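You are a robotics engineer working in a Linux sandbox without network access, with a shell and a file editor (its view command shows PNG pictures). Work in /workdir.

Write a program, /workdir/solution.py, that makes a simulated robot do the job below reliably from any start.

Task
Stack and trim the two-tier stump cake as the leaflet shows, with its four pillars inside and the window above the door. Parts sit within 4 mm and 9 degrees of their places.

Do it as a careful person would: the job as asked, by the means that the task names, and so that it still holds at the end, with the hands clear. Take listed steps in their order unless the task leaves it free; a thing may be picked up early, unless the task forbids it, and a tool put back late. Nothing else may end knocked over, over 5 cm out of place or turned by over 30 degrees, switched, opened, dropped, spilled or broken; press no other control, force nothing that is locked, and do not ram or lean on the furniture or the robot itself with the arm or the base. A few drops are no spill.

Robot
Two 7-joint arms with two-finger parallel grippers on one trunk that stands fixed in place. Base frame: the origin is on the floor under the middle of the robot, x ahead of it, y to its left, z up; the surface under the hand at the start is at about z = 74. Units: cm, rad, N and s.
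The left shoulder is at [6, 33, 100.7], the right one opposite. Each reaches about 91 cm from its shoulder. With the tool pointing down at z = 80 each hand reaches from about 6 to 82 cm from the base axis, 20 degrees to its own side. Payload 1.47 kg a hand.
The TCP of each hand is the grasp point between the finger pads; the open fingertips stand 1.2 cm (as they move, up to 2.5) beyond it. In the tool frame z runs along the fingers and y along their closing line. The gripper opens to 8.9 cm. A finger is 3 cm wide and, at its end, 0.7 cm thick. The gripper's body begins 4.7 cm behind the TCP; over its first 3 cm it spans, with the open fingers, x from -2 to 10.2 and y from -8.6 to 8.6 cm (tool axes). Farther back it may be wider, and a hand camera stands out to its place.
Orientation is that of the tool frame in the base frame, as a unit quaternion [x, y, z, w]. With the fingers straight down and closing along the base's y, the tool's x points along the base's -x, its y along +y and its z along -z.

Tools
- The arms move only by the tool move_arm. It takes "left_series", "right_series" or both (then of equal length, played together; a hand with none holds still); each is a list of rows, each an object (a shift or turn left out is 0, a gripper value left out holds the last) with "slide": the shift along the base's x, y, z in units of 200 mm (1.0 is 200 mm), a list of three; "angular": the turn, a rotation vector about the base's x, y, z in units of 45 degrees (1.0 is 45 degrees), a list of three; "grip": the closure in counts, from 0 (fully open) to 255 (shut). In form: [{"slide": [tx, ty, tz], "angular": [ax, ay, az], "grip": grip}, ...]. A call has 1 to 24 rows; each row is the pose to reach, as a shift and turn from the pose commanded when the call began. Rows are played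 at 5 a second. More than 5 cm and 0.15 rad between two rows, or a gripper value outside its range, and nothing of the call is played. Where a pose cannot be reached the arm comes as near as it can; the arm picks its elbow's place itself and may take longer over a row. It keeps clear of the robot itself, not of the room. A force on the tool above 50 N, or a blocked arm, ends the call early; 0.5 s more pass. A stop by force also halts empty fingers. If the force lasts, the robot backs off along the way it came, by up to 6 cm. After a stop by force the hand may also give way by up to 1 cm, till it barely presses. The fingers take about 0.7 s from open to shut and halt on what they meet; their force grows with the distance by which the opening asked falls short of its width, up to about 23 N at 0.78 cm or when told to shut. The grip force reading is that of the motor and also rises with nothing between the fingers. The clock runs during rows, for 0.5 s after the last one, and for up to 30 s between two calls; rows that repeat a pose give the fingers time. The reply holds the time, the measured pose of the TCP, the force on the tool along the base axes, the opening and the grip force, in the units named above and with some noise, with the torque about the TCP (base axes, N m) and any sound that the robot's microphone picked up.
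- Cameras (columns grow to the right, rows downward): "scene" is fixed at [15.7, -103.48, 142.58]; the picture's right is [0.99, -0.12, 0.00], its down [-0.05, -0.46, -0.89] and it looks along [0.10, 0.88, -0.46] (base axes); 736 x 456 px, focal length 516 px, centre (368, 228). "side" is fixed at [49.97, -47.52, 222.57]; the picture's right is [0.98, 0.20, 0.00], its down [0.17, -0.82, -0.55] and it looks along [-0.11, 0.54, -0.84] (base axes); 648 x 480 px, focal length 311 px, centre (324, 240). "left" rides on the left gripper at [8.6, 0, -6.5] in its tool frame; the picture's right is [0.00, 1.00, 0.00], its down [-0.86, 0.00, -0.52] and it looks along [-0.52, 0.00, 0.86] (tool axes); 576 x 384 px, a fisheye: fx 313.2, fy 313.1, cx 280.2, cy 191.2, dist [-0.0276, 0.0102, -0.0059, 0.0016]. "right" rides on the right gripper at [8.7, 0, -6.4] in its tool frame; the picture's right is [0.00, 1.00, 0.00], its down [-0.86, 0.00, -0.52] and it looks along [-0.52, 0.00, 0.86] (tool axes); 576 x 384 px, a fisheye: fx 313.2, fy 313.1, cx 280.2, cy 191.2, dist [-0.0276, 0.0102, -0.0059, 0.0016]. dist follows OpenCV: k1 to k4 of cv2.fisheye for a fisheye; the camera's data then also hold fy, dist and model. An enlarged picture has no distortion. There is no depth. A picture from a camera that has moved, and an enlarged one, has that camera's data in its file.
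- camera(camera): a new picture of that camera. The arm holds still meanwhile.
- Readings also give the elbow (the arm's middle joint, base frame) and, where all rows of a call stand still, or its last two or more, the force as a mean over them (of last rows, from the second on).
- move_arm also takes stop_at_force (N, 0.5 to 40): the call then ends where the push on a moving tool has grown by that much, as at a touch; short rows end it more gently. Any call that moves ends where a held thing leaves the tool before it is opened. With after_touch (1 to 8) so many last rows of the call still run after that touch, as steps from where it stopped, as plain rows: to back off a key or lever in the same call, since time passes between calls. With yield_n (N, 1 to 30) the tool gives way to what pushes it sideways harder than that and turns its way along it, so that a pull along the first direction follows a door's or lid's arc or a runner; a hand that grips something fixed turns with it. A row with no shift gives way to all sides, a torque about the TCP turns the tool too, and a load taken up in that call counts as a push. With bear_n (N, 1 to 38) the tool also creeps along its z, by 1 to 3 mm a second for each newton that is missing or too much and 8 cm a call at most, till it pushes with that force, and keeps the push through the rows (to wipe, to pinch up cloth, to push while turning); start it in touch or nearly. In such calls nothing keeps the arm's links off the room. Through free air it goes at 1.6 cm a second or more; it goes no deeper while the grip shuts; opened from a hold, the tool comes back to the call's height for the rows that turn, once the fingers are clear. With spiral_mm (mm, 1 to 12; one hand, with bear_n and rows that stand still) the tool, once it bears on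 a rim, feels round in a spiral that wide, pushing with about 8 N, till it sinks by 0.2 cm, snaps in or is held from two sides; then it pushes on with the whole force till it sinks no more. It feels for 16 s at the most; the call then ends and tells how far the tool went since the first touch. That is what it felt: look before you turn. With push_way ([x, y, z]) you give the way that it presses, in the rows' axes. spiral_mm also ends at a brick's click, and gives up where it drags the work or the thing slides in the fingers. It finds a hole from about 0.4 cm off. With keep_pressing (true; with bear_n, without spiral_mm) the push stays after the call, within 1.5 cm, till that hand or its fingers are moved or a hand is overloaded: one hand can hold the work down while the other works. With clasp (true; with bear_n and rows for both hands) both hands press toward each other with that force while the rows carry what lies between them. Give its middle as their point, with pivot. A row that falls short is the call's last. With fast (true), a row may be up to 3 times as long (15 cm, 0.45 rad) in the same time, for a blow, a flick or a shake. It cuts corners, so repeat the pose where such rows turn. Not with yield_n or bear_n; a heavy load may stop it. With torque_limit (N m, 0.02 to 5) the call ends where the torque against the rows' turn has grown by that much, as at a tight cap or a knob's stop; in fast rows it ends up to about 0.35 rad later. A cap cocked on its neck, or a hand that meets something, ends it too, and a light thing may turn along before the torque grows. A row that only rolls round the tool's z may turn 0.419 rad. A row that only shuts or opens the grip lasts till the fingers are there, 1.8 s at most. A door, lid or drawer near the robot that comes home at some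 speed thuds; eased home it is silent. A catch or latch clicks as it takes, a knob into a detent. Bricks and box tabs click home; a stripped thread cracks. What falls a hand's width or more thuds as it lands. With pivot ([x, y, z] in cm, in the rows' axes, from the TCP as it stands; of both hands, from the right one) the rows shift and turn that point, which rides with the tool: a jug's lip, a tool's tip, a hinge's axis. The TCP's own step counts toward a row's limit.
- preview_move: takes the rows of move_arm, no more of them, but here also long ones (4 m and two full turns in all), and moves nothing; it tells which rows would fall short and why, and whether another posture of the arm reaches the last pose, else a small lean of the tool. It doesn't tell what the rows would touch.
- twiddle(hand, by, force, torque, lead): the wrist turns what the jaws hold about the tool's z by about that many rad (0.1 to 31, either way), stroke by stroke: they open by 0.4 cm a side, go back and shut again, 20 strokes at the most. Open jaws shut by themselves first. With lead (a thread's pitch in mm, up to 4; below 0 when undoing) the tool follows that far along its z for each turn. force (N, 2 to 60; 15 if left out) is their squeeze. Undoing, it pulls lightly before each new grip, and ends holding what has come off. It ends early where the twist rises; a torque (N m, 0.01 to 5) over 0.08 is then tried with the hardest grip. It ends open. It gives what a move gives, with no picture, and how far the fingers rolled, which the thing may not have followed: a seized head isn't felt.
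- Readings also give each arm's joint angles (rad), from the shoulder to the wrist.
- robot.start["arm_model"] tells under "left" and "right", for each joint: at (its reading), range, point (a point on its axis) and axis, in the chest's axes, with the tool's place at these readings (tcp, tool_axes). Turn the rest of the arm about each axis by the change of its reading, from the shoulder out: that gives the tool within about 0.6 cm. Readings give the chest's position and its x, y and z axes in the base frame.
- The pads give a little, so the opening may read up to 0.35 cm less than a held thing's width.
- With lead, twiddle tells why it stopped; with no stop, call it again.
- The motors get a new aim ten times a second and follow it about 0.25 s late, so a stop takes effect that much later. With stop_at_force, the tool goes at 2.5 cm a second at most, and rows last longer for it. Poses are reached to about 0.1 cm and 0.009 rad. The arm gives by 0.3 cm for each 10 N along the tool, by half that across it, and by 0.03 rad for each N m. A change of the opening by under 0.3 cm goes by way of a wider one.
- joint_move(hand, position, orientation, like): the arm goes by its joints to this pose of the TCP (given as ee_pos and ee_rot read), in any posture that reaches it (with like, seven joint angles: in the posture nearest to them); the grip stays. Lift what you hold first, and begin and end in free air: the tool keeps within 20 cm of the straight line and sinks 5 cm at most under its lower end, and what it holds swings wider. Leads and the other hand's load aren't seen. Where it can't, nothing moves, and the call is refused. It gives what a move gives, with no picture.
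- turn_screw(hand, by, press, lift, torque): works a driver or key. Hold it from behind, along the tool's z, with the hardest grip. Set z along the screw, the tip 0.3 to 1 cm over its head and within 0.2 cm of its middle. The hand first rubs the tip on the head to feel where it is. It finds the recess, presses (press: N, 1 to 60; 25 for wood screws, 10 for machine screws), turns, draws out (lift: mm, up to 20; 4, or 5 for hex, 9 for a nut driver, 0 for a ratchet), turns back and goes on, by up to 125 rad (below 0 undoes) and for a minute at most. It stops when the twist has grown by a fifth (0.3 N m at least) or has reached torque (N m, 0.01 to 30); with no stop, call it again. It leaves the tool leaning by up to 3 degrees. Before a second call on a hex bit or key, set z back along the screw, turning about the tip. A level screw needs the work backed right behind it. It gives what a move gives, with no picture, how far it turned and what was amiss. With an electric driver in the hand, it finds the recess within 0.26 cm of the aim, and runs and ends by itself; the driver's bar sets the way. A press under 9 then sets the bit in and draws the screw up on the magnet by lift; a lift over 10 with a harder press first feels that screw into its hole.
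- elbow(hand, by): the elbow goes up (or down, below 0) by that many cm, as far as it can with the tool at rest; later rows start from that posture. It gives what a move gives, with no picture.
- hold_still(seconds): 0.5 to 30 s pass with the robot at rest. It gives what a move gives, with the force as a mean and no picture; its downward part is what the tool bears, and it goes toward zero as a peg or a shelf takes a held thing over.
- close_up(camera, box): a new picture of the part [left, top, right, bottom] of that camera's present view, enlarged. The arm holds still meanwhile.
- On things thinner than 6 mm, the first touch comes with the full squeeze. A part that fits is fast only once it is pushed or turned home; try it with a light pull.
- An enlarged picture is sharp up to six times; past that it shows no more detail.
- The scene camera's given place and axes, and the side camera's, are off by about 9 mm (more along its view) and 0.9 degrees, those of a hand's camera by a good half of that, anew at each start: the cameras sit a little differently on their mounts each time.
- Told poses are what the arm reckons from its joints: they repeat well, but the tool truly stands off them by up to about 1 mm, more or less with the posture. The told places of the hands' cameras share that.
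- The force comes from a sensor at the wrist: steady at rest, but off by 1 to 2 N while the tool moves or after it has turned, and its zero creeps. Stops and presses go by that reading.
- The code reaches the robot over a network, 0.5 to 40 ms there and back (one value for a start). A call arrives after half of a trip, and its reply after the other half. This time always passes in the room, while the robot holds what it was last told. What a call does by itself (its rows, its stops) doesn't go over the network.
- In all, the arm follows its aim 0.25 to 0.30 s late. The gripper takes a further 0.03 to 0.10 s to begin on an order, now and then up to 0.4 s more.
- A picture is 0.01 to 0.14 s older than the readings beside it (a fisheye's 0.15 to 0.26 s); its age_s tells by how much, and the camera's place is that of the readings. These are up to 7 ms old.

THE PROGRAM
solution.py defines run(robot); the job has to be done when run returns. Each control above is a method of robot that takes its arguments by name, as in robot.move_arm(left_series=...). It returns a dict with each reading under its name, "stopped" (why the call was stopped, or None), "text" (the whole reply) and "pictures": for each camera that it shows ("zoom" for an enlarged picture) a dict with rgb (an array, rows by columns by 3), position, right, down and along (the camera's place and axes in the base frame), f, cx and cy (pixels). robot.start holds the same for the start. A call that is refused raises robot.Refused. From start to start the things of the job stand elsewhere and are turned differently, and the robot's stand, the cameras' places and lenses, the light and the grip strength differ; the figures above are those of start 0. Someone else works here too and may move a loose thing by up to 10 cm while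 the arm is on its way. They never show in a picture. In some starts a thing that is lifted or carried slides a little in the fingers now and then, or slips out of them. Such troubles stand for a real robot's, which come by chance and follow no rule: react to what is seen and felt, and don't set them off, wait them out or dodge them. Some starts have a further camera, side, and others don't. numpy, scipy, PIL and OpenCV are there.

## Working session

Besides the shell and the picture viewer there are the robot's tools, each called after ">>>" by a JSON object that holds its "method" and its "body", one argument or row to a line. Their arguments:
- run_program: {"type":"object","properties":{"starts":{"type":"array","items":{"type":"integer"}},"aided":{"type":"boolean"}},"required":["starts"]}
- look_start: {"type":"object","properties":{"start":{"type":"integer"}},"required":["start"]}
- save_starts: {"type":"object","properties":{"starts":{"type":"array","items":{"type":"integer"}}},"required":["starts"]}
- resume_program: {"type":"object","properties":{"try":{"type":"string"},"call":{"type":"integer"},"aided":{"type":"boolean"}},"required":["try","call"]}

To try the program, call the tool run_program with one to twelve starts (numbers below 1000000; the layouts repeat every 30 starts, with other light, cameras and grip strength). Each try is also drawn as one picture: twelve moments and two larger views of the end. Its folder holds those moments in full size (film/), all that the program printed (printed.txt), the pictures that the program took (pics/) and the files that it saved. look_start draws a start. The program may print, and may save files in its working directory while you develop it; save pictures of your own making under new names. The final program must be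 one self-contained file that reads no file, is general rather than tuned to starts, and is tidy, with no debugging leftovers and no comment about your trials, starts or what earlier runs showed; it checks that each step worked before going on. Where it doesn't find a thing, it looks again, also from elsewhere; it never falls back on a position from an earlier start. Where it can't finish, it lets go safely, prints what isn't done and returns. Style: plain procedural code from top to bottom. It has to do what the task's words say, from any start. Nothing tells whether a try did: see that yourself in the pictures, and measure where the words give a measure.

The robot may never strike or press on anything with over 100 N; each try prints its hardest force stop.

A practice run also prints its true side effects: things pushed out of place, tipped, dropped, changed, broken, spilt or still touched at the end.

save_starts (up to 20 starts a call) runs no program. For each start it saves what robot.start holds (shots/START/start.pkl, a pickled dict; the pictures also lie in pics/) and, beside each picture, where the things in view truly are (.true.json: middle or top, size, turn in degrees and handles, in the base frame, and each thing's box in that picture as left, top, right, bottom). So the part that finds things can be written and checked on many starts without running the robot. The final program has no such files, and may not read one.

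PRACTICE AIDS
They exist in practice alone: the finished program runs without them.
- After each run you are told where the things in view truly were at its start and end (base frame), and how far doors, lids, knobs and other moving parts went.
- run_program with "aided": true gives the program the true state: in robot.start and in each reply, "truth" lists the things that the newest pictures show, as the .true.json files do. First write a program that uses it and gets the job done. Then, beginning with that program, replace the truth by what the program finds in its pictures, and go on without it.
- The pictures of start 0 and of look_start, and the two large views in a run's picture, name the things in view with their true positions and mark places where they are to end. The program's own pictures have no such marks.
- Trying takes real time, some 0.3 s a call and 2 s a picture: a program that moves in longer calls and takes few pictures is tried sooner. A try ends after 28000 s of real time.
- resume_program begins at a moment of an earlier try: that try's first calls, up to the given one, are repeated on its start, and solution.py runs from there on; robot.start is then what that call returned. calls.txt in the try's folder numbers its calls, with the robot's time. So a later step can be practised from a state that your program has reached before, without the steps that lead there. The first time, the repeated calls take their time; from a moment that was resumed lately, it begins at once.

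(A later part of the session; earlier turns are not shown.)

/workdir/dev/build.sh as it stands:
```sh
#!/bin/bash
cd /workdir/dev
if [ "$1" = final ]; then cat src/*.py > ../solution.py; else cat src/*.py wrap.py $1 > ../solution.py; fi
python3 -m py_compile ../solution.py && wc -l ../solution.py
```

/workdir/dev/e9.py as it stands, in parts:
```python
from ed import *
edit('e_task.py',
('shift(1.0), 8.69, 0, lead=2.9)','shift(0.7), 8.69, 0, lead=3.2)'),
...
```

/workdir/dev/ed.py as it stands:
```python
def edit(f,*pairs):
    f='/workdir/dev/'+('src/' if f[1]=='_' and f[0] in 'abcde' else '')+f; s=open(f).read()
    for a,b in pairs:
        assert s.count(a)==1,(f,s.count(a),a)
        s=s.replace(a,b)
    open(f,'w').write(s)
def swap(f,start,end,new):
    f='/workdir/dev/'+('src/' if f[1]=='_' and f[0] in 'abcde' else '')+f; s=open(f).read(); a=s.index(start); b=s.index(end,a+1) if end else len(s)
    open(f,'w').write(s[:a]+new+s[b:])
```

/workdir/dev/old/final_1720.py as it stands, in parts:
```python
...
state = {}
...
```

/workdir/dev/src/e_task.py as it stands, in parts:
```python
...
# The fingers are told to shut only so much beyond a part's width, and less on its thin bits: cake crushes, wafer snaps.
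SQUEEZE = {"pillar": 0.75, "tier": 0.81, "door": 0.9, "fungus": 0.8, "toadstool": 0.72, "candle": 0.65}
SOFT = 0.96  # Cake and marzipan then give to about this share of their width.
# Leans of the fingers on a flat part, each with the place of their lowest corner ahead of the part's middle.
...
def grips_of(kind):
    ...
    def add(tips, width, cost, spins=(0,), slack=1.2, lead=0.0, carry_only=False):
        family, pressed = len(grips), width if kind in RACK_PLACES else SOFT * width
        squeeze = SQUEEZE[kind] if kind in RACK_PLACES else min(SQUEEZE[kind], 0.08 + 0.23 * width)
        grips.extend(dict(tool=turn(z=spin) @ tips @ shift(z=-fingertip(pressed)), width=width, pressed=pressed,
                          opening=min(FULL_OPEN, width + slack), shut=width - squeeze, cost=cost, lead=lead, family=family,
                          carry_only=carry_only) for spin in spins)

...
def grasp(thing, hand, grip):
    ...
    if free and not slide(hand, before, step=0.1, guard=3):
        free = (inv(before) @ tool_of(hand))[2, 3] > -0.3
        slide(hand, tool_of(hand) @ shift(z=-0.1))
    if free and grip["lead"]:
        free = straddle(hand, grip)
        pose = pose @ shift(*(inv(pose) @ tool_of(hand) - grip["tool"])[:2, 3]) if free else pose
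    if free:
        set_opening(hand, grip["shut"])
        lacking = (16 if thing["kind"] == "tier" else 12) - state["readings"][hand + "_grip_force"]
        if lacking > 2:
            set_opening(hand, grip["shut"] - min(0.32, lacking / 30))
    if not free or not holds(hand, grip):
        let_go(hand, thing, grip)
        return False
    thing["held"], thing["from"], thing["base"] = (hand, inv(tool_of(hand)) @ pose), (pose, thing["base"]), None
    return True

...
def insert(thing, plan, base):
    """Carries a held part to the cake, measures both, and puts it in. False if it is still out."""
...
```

```bash
cd /workdir && ls dev dev/old | head -80; grep -l "broken" runs/*/*.txt 2>/dev/null | head; ls runs/049_start225; grep -n "grasp\|=== " runs/049_start225/log.txt | cut -c1-170 | head -60
```

```text
dev:
brief.sh
build.sh
cal1l.npy
cal1r.npy
dl.py
e046.txt
e1.py
e2.py
e3.py
e4.py
e5.py
e6.py
e7.py
e8.py
e9.py
ed.py
fin.py
gf.py
kin.py
lay.py
lg.sh
lg2.sh
mc.py
meas.py
mont.py
old
olib.py
pv.py
raw.py
refine.py
replay.py
resume.sh
show.py
src
st1.py
step.sh
stub_prev.py
sv.py
t1.py
t10.py
t11.py
t12.py
t13.py
t14.py
t15.py
t16.py
t17.py
t18.py
t19.py
t2.py
t20.py
t21.py
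t22.py
t23.py
t24.py
t25.py
t26.py
t27.py
t3.py
t30.py
t31.py
t32.py
t33.py
t34.py
t35.py
t36.py
t37.py
t38.py
t39.py
t4.py
t40.py
t41.py
t42.py
t43.py
t44.py
t45.py
t46.py
t47.py
t48.py
calls.pkl
calls.txt
f0004_hole_views.jpg
f0008_hole_views.jpg
f0011_hole_views.jpg
f0014_hole_views.jpg
f0017_hole_views.jpg
f0020_hole_views.jpg
f0028_hole_views.jpg
f0032_hole_views.jpg
f0035_hole_views.jpg
f0038_hole_views.jpg
f0041_hole_views.jpg
f0044_hole_views.jpg
f0065_find_rack.jpg
f0065_rec0.jpg
f0065_rec1.jpg
f0065_rec2.jpg
f0065_rec3.jpg
f0065_rec4.jpg
f0065_rec5.jpg
f0071_grasp+.jpg
f0081_measure_base+.jpg
f0084_measure_held.jpg
f0093_sits+.jpg
f0098_grasp+.jpg
f0108_measure_base+.jpg
f0111_measure_held.jpg
f0120_sits+.jpg
f0123_grasp+.jpg
f0133_measure_base+.jpg
f0135_measure_held.jpg
f0144_sits+.jpg
f0147_grasp+.jpg
f0156_measure_base+.jpg
f0158_measure_held.jpg
f0167_sits+.jpg
f0177_measure_anew.jpg
f0182_grasp+.jpg
f0195_measure_base+.jpg
f0198_measure_held+.jpg
f0198_measure_held.jpg
f0206_sits+.jpg
f0216_rec6.jpg
f0225_grasp+.jpg
f0234_measure_base+.jpg
f0238_measure_held+.jpg
f0238_measure_held.jpg
f0243_measure_held.jpg
f0250_sits+.jpg
f0254_sits+.jpg
film
film.png
fits.pkl
log.txt
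pics
pics.pkl
printed.txt
solution.py
state_0065.pkl
state_0093.pkl
state_0120.pkl
state_0144.pkl
state_0167.pkl
state_0206.pkl
30:  65    81 fit_part === pillar
32:  71   103   fit grasp+ [-0.0, -0.03, 0.0, -0.1, -0.0, 0.0] sup 0.95
33:  75   111  grasp -> True open 1.73 gf 27.8 at [55.12, 45.24, 74.49] h-97.4 t0.1 ERR [0.01, 0.15, -0.03] yaw -97/-98 tilt 0/0
42:  93   139 fit_part === pillar
44:  98   146   fit grasp+ [-0.02, -0.04, 0.0, -0.0, -0.0, 0.0] sup 0.96
45: 102   154  grasp -> True open 1.73 gf 27.9 at [54.43, 40.08, 74.49] h-97.4 t0.0 ERR [-0.07, 0.18, -0.03] yaw -97/-98 tilt 0/0
54: 120   182 fit_part === pillar
56: 123   187   fit grasp+ [-0.01, -0.04, 0.0, 0.0, -0.0, -0.0] sup 0.98
57: 127   194  grasp -> True open 1.73 gf 27.8 at [53.77, 34.92, 74.49] h-97.4 t0.0 ERR [-0.03, 0.12, -0.03] yaw -97/-98 tilt 0/0
66: 144   221 fit_part === pillar
68: 147   225   fit grasp+ [-0.01, -0.07, 0.0, 0.1, -0.0, 0.0] sup 0.99
69: 151   233  grasp -> True open 1.73 gf 27.6 at [53.1, 29.74, 74.49] h-97.4 t0.1 ERR [-0.0, 0.14, -0.03] yaw -97/-98 tilt 0/0
78: 167   258 fit_part === tier
82: 182   280   fit grasp+ [-0.15, -0.02, 0.05, 0.0, 1.2, -0.0] sup 0.86
84: 190   295  grasp -> True open 8.23 gf 18.1 at [55.97, -18.75, 78.04] h-83.0 t0.6 ERR [-0.0, 0.14, 0.09] yaw -83/-83 tilt 1/0
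101: 206   320 fit_part === door
104: 225   346   fit grasp+ [0.0, 0.01, 0.02, -0.1, 0.1, -0.3] sup 1.00
105: 229   354  grasp -> True open 3.13 gf 16.0 at [36.53, 37.74, 77.51] h-50.9 t0.7 ERR [0.03, 0.04, 0.01] yaw -51/-51 tilt 1/0
```

```bash
cd /workdir && cat > dev/gf2.py <<'E'
import glob,re,sys,numpy as np,collections
rows=[]
for f in sorted(glob.glob('/workdir/runs/0[34]*/log.txt')):
    kind=None; R=collections.defaultdict(list)
    for l in open(f):
        m=re.search(r'fit_part === (\w+)',l)
        if m: kind=m[1]
        m=re.search(r'^\s*(\d+)\s+\d+\s+grasp -> True open ([\d.]+) gf ([\d.]+)',l)
        if m: R[kind].append((int(m[1]),float(m[2]),float(m[3])))
    if R['pillar'] and int(f.split('/')[-2][:3])>=38:
        rows.append((np.median([p[2] for p in R['pillar']]),f.split('/')[-2],R))
for s,n,R in sorted(rows,key=lambda r:r[0]):
    print(f'{s:.0f} {n}',' | '.join(k[:3]+' '+' '.join((f'{c}:' if s>25 else '')+f'{o:.2f}/{g:.0f}' for c,o,g in R[k]) for k in ('tier','door','fungus','toadstool')))
E
python3 dev/gf2.py
```

```text
12 043_start51 tie 8.32/12 | doo 3.40/12 3.40/13 | fun 4.53/11 4.53/11 4.53/10 | toa 3.05/10 3.00/11
17 042_start54 tie 8.36/11 | doo 3.37/17 | fun 4.51/11 4.51/12 4.51/12 | toa 2.89/10 3.00/10 3.00/11
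17 042_start88 tie 8.28/16 | doo 3.35/16 | fun 4.49/13 4.49/12 4.49/13 1.52/13 4.49/12 | toa 3.00/13 3.00/12
18 043_start118 tie 8.36/13 | doo 3.36/16 | fun 4.52/12 4.48/12 4.52/12 1.53/12 4.48/12 | toa 3.00/12 3.00/12
19 043_start50 tie 8.33/12 | doo 3.40/14 | fun 4.52/11 4.49/12 4.52/11 | toa 3.03/11 2.99/10
19 043_start53 tie 8.28/14 | doo 3.37/16 | fun 4.49/12 4.49/13 4.49/13 | toa 2.99/14 2.99/13 2.99/13
20 042_start85 tie 8.32/16 | doo 3.23/17 3.23/16 3.23/17 | fun  | toa 
20 043_start59 tie 8.32/15 | doo 3.35/21 | fun 4.48/15 4.48/16 4.48/15 | toa 3.00/16 3.00/16
20 043_start115 tie 8.28/15 | doo 3.27/17 3.27/16 | fun 4.48/16 4.48/16 4.48/15 | toa 2.89/13 3.00/15
22 042_start56 tie 8.32/13 | doo 3.36/19 3.36/19 3.36/18 | fun 4.48/14 4.48/13 4.48/14 4.48/14 | toa 3.01/13 3.01/14
23 043_start52 tie 8.32/15 | doo 3.16/15 3.16/16 | fun 4.48/15 4.48/16 4.43/18 | toa 2.83/15 2.97/18
24 043_start57 tie 8.24/18 | doo 3.12/16 | fun 4.44/18 4.44/17 4.40/18 | toa 2.96/17 2.96/15
27 042_start58 tie 197:8.35/17 | doo 232:3.23/16 | fun 292:4.48/15 346:4.48/15 380:1.52/13 402:4.48/15 445:4.19/15 476:4.48/16 | toa 514:3.01/15 557:3.01/15
28 049_start225 tie 190:8.23/18 | doo 229:3.13/16 | fun  | toa 
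28 042_start55 tie 193:8.28/16 | doo 276:0.96/17 305:3.17/15 | fun 338:4.49/15 370:4.46/15 408:4.46/15 | toa 441:2.87/13 474:3.00/16
```

```bash
cd /workdir && grep -n "grasp -> True" runs/042_start55/log.txt | cut -c1-110; grep -E "^(193|338|441) " runs/042_start55/calls.txt; grep -n "grasp -> True" runs/043_start52/log.txt | cut -c1-110 | tail -3
cat > solution.py <<'E'
def run(robot):
    r = robot.start
    hand = 'left' if r['left_grip_force'] > r['right_grip_force'] else 'right'
    o = r[hand + '_opening']
    print(hand, o, r[hand + '_grip_force'])
    ask = (2.48 if o < 3.1 else 3.96 if o < 5 else 7.88) - 0.2
    r = robot.move_arm(**{hand + '_series': [{'grip': round(255 * (1 - ask / 8.88))}] * 2})
    print(ask, r[hand + '_opening'], r[hand + '_grip_force'])
E
```

```text
33:  79   121  grasp -> True open 1.82 gf 27.8 at [71.0, 46.21, 74.48] h-90.1 t0.1 ERR [0.0, -0.09, -0.04] yaw
45: 104   162  grasp -> True open 1.82 gf 27.9 at [71.02, 41.0, 74.48] h-90.1 t0.1 ERR [0.02, -0.1, -0.04] yaw
57: 129   203  grasp -> True open 1.82 gf 28.1 at [71.03, 35.8, 74.48] h-90.1 t0.0 ERR [0.03, -0.1, -0.04] yaw
69: 154   245  grasp -> True open 1.72 gf 27.8 at [70.98, 30.64, 74.48] h-90.1 t0.2 ERR [-0.0, -0.07, -0.04] y
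95: 193   312  grasp -> True open 8.28 gf 15.7 at [66.99, -13.32, 78.09] h-101.7 t0.1 ERR [-0.0, -0.02, 0.14] 
141: 276   458  grasp -> True open 0.96 gf 16.6 at [87.47, 47.26, 76.92] h51.7 t0.8 ERR [-0.02, -0.24, 0.22] y
149: 305   510  grasp -> True open 3.17 gf 15.4 at [45.69, 0.15, 76.76] h44.9 t0.4 ERR [-0.01, -0.05, 0.06] ya
165: 338   568  grasp -> True open 4.49 gf 15.1 at [51.56, -31.35, 75.41] h-16.1 t0.5 ERR [0.02, -0.07, 0.06] 
179: 370   620  grasp -> True open 4.46 gf 15.2 at [66.93, -31.6, 74.64] h-169.4 t0.6 ERR [0.01, -0.07, 0.09] 
193: 408   693  grasp -> True open 4.46 gf 15.0 at [44.04, -12.32, 74.66] h-75.2 t0.3 ERR [0.02, -0.05, 0.11] 
211: 441   755  grasp -> True open 2.87 gf 13.0 at [77.47, 32.55, 74.77] h-129.8 t73.0 ERR [0.03, -0.07, 0.04]
234: 474   819  grasp -> True open 3.00 gf 15.7 at [48.28, 43.81, 74.8] h-144.6 t73.5 ERR [-0.0, -0.08, 0.07] 
247: 500   868  grasp -> True open 0.92 gf 13.5 at [65.38, 41.41, 74.48] h-89.8 t0.3 ERR [-0.02, -0.07, 0.03] 
260: 524   904  grasp -> True open 0.92 gf 22.3 at [65.39, 37.4, 74.48] h-89.8 t0.4 ERR [-0.01, -0.08, 0.03] y
273: 552   951  grasp -> True open 0.92 gf 22.1 at [65.38, 33.4, 74.48] h-89.8 t0.4 ERR [-0.02, -0.07, 0.03] y
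193 312.1 s move_arm
338 568.1 s move_arm
441 754.9 s move_arm
215: 461   733  grasp -> True open 0.92 gf 14.5 at [60.32, 36.48, 74.49] h-89.7 t0.6 ERR [-0.05, -0.05, 0.04] 
228: 485   768  grasp -> True open 0.92 gf 15.6 at [60.33, 32.48, 74.49] h-89.7 t0.6 ERR [-0.04, -0.05, 0.04] 
241: 511   806  grasp -> True open 0.92 gf 16.2 at [60.33, 28.44, 74.49] h-89.7 t0.5 ERR [-0.04, -0.08, 0.04] 
```

>>> {"method": "resume_program", "body": {
  "try": "042_start55",
  "call": 441
}}

```text
start 55: the program ran to its end; ended at 756 s after 1 calls; force stops 0; side effects: stump toadstool is still touched; picture: runs/056_start55/film.png
truly, at the start (base frame, cm): large stump tier middle [62.8, 10.3, 79.1], turned -97.0 degrees; cake pillar middle [71.0, 46.3, 79.1], turned -90.0 degrees; cake pillar middle [71.0, 41.1, 79.1], turned -90.0 degrees; cake pillar middle [71.0, 35.9, 79.1], turned -90.0 degrees; cake pillar middle [71.0, 30.7, 79.1], turned -90.0 degrees; small stump tier middle [67.0, -13.3, 80.6], turned -102.0 degrees; beeswax candle middle [65.4, 41.5, 78.2], turned -90.0 degrees; beeswax candle middle [65.4, 37.5, 78.2], turned -90.0 degrees; beeswax candle middle [65.4, 33.5, 78.2], turned -90.0 degrees; marzipan toadstool middle [78.0, 33.3, 75.0], turned 140.0 degrees; marzipan toadstool middle [49.0, 44.4, 75.0], turned 125.0 degrees; marzipan shelf fungus middle [66.9, -31.4, 74.7], turned -169.0 degrees; marzipan shelf fungus middle [51.5, -31.4, 75.5], turned -16.0 degrees; marzipan shelf fungus middle [43.9, -12.3, 74.7], turned -75.0 degrees; marzipan fairy door middle [87.7, 41.5, 76.6], turned 56.0 degrees; marble door board middle [53.2, 35.0, 74.4], turned -90.0 degrees
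truly, at the end (base frame, cm): large stump tier middle [62.8, 10.3, 79.1], turned -97.0 degrees; cake pillar middle [67.1, 11.9, 79.8], turned -96.0 degrees; cake pillar middle [66.6, 7.7, 79.8], turned -97.0 degrees; cake pillar middle [62.9, 12.2, 79.8], turned 158.0 degrees; cake pillar middle [62.4, 8.1, 79.8], turned 133.0 degrees; small stump tier middle [64.8, 10.0, 87.0], turned -96.0 degrees; beeswax candle middle [65.4, 41.5, 78.2], turned -90.0 degrees; beeswax candle middle [65.4, 37.5, 78.2], turned -90.0 degrees; beeswax candle middle [65.4, 33.5, 78.2], turned -90.0 degrees; marzipan toadstool middle [77.9, 33.3, 75.0], turned 140.0 degrees; marzipan toadstool middle [49.0, 44.4, 75.0], turned 125.0 degrees; marzipan shelf fungus middle [55.3, 4.4, 81.0], turned -52.0 degrees; marzipan shelf fungus middle [58.0, 1.9, 78.2], turned -29.0 degrees; marzipan shelf fungus middle [56.9, 17.7, 80.4], turned -142.0 degrees; marzipan fairy door middle [53.5, 11.4, 77.8], turned -97.0 degrees; pillar block middle [68.2, 38.5, 75.4], turned -90.0 degrees
left 2.87 13.0
2.28 2.84 17.4
```

>>> {"method": "resume_program", "body": {
  "try": "049_start225",
  "call": 190
}}

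```text
start 225: the program ran to its end; ended at 296 s after 1 calls; force stops 0; side effects: stump tier is still touched; picture: runs/057_start225/film.png
truly, at the start (base frame, cm): large stump tier middle [46.4, 5.5, 79.1], turned -85.0 degrees; cake pillar middle [55.1, 45.1, 79.1], turned -98.0 degrees; cake pillar middle [54.5, 39.9, 79.1], turned -98.0 degrees; cake pillar middle [53.8, 34.8, 79.1], turned -98.0 degrees; cake pillar middle [53.1, 29.6, 79.1], turned -98.0 degrees; small stump tier middle [56.0, -18.9, 80.6], turned -83.0 degrees; beeswax candle middle [49.0, 41.1, 78.2], turned -98.0 degrees; beeswax candle middle [48.4, 37.1, 78.2], turned -98.0 degrees; beeswax candle middle [47.9, 33.1, 78.2], turned -98.0 degrees; marzipan toadstool middle [27.5, 27.1, 75.0], turned -149.0 degrees; marzipan toadstool middle [67.7, 39.1, 75.0], turned -18.0 degrees; marzipan shelf fungus middle [43.3, -19.5, 75.3], turned -164.0 degrees; marzipan shelf fungus middle [30.1, -17.9, 75.0], turned 111.0 degrees; marzipan shelf fungus middle [37.8, -33.8, 75.5], turned 145.0 degrees; marzipan fairy door middle [36.5, 37.7, 77.4], turned -51.0 degrees; pillar block middle [51.3, 37.7, 75.4], turned -98.0 degrees
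truly, at the end (base frame, cm): large stump tier middle [46.4, 5.5, 79.1], turned -85.0 degrees; cake pillar middle [50.3, 7.9, 79.8], turned -133.0 degrees; cake pillar middle [50.6, 3.7, 79.8], turned -148.0 degrees; cake pillar middle [46.1, 7.5, 79.8], turned -158.0 degrees; cake pillar middle [46.4, 3.3, 79.8], turned -158.0 degrees; small stump tier middle [56.3, -18.9, 80.6], turned -83.0 degrees; beeswax candle middle [49.0, 41.1, 78.2], turned -98.0 degrees; beeswax candle middle [48.4, 37.1, 78.2], turned -98.0 degrees; beeswax candle middle [47.9, 33.1, 78.2], turned -98.0 degrees; marzipan toadstool middle [27.5, 27.1, 75.0], turned -149.0 degrees; marzipan toadstool middle [67.7, 39.1, 75.0], turned -18.0 degrees; marzipan shelf fungus middle [43.3, -19.5, 75.3], turned -164.0 degrees; marzipan shelf fungus middle [30.1, -17.9, 75.0], turned 111.0 degrees; marzipan shelf fungus middle [37.8, -33.8, 75.5], turned 145.0 degrees; marzipan fairy door middle [36.5, 37.7, 77.4], turned -51.0 degrees; pastry ring middle [56.0, -18.9, 76.0], turned -83.0 degrees
right 8.23 18.0
7.68 8.21 20.1
```

```bash
cd /workdir; grep -n "grasp -> True" runs/043_start57/log.txt | cut -c1-110
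```

```text
33:  77   118  grasp -> True open 1.72 gf 27.9 at [58.06, 44.26, 74.41] h-104.3 t0.3 ERR [0.08, 0.08, -0.11] y
45: 106   177  grasp -> True open 1.72 gf 27.9 at [56.78, 39.2, 74.41] h-104.3 t0.2 ERR [0.09, 0.01, -0.11] ya
57: 132   221  grasp -> True open 1.80 gf 19.3 at [55.48, 34.14, 74.41] h-104.3 t0.4 ERR [0.11, 0.06, -0.11] y
69: 158   263  grasp -> True open 1.80 gf 19.7 at [54.22, 29.11, 74.41] h-104.3 t0.4 ERR [0.14, 0.02, -0.11] y
83: 197   328  grasp -> True open 8.24 gf 18.0 at [58.72, -24.64, 78.03] h-78.4 t0.6 ERR [-0.05, 0.05, 0.08] y
98: 239   392  grasp -> True open 3.12 gf 16.1 at [28.82, 30.65, 76.65] h-54.6 t0.8 ERR [0.02, -0.05, -0.05] y
114: 272   445  grasp -> True open 4.44 gf 17.9 at [34.09, -34.16, 75.36] h96.4 t0.5 ERR [0.01, 0.05, 0.01] ya
129: 307   503  grasp -> True open 4.44 gf 16.9 at [42.12, -26.89, 75.37] h48.9 t0.5 ERR [0.01, 0.02, 0.02] ya
143: 348   571  grasp -> True open 4.40 gf 17.6 at [28.59, -23.64, 74.54] h11.7 t0.4 ERR [0.01, 0.04, -0.01] y
160: 384   633  grasp -> True open 2.96 gf 16.7 at [40.64, 49.24, 74.76] h107.6 t73.2 ERR [0.11, 0.0, 0.03] ya
174: 425   701  grasp -> True open 2.96 gf 15.0 at [31.34, 8.64, 74.71] h-102.0 t73.1 ERR [0.02, -0.0, -0.03] 
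187: 451   746  grasp -> True open 0.88 gf 13.9 at [51.48, 41.01, 74.41] h-104.3 t0.1 ERR [0.07, 0.11, -0.04] 
200: 476   785  grasp -> True open 0.88 gf 16.2 at [50.5, 37.12, 74.41] h-104.3 t0.1 ERR [0.09, 0.02, -0.04] y
213: 504   833  grasp -> True open 0.92 gf 16.9 at [49.45, 33.19, 74.41] h-104.3 t0.4 ERR [0.07, 0.01, -0.04] 
```

```bash
cd /workdir && python3 - <<'E'
import sys; sys.path.insert(0,'dev')
from ed import edit
edit('e_task.py',
 ('"door": 0.9, "fungus": 0.8, "toadstool": 0.72, "candle": 0.65}\n', '"door": 0.7, "fungus": 0.8, "toadstool": 0.72, "candle": 0.65}\nFIRM = {"tier": 16, "door": 14.5}  # A grip that stays well under so many newtons (else 12) is tightened once.\n'),
 ('''                          carry_only=carry_only) for spin in spins)''', '''                          force=FIRM.get(kind, 12) if width > 3 else 12, carry_only=carry_only) for spin in spins)'''),
 ('''lacking = (16 if thing["kind"] == "tier" else 12) - state["readings"][hand + "_grip_force"]''','''lacking = grip["force"] - state["readings"][hand + "_grip_force"]'''))
E
dev/build.sh final; diff solution.py dev/old/final_1720.py; grep -n '"shut"\]' solution.py; awk 'length>130' solution.py | wc -l; python3 -c "import ast;ast.parse(open('solution.py').read())"
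```

```text
1835 ../solution.py
1213,1214c1213
< SQUEEZE = {"pillar": 0.75, "tier": 0.81, "door": 0.7, "fungus": 0.8, "toadstool": 0.72, "candle": 0.65}
< FIRM = {"tier": 16, "door": 14.5}  # A grip that stays well under so many newtons (else 12) is tightened once.
---
> SQUEEZE = {"pillar": 0.75, "tier": 0.81, "door": 0.9, "fungus": 0.8, "toadstool": 0.72, "candle": 0.65}
1229c1228
<                           force=FIRM.get(kind, 12) if width > 3 else 12, carry_only=carry_only) for spin in spins)
---
>                           carry_only=carry_only) for spin in spins)
1505c1504
<         lacking = grip["force"] - state["readings"][hand + "_grip_force"]
---
>         lacking = (16 if thing["kind"] == "tier" else 12) - state["readings"][hand + "_grip_force"]
1504:        set_opening(hand, grip["shut"])
1507:            set_opening(hand, grip["shut"] - min(0.32, lacking / 30))
0
```

```bash
cd /workdir && cp solution.py dev/old/final_1910.py && cp -r dev/src dev/old/src_1910 && cat dev/meas.py && head -c 600 dev/e046.txt
```

```text
# meas.py FILE : lines "start | cake x y yaw | P x y z ... | T x y z yaw | C .. | M .. | F x y z yaw .. | D x y z yaw"
from dl import *
MID={'door':(0,0,-.1),'fungus':(0,-.125,.15),'toadstool':(0,0,.92),'pillar':(0,0,4.575),'tier':(0,0,2.65),'candle':(0,0,3.75)}
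seats=[("pillar",shift(x,y,-9.0)) for x,y in PILLAR_HOLES]+[("tier",TIER_SEAT),("door",DOOR_SLOT@shift(z=-.1))]+[("fungus",s) for s in FUNGUS_SLOTS]+[("toadstool",shift(x,y)) for x,y in TOADSTOOL_HOLES]+[("candle",TIER_SEAT@shift(x,y,TIER_HEIGHT-2)) for x,y in CANDLE_HOLES]
K=dict(P='pillar',T='tier',C='candle',M='toadstool',F='fungus',D='door')
for line in open(sys.argv[1]):
    parts=[p.split() for p in line.split('|')]; x,y,yaw=map(float,parts[1]); cake=shift(x,y,84.2)@turn(z=yaw)@shift(y=-0.1)
    out=[];n=0;wa=0
    for p in parts[2:]:
        kind=K[p[0]]; v=np.array(p[1:],float).reshape(-1,4 if p[0] in 'TFD' else 3); worst=0
        for r in v:
            P=min((cake@s for k,s in seats if k==kind),key=lambda P:norm(apply(P,MID[kind])-r[:3])); n+=1
            worst=max(worst,norm(apply(P,MID[kind])-r[:3]))
            if len(r)>3: wa=max(wa,abs((r[3]-heading_of(P)+180)%360-180))
        out.append('%s %.2f'%(p[0],worst))
    print(parts[0][0],n,' '.join(out),'yaw %.1f'%wa)
200|57.5 9.5 -91|P 61.6 11.5 79.8 61.7 7.4 79.8 57.4 11.6 79.8 57.3 7.4 79.8|T 59.5 9.4 87 -90|C 58.1 9.4 92.4 60 11.8 92.4 60 7.1 92.4|M 51.8 4.6 85.1 52.1 14.8 85.1|F 53.9 .7 78.2 -23 50.8 16.2 80.4 -135 50.6 2.9 81 -45|D 48.2 9.5 77.8 -91
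201|52.1 -4 -95|P 56.4 -2.2 79.8 56.1 -6.5 79.8 52.2 -1.8 79.8 51.9 -6.1 79.8|T 54.2 -4.2 87 -95|C 52.7 -4 92.4 54.7 -1.7 92.4 54.4 -6.5 92.4|M 47.1 1.5 85.1 46.1 -8.6 85.1|F 44.9 -10.3 81 -50 47.8 -12.5 78.2 -27 46 3.3 80.4 -140|D 42.8 -3.3 77.8 -95
202|57.6 5.7 -90|P 61.7 7.9 79.8 61.7 3.6 79.8 57.5 7.9 79.8 57.4 3.7 79.8|T 59.6 5.7 87 -91|C 58.3 5.8 92.
```

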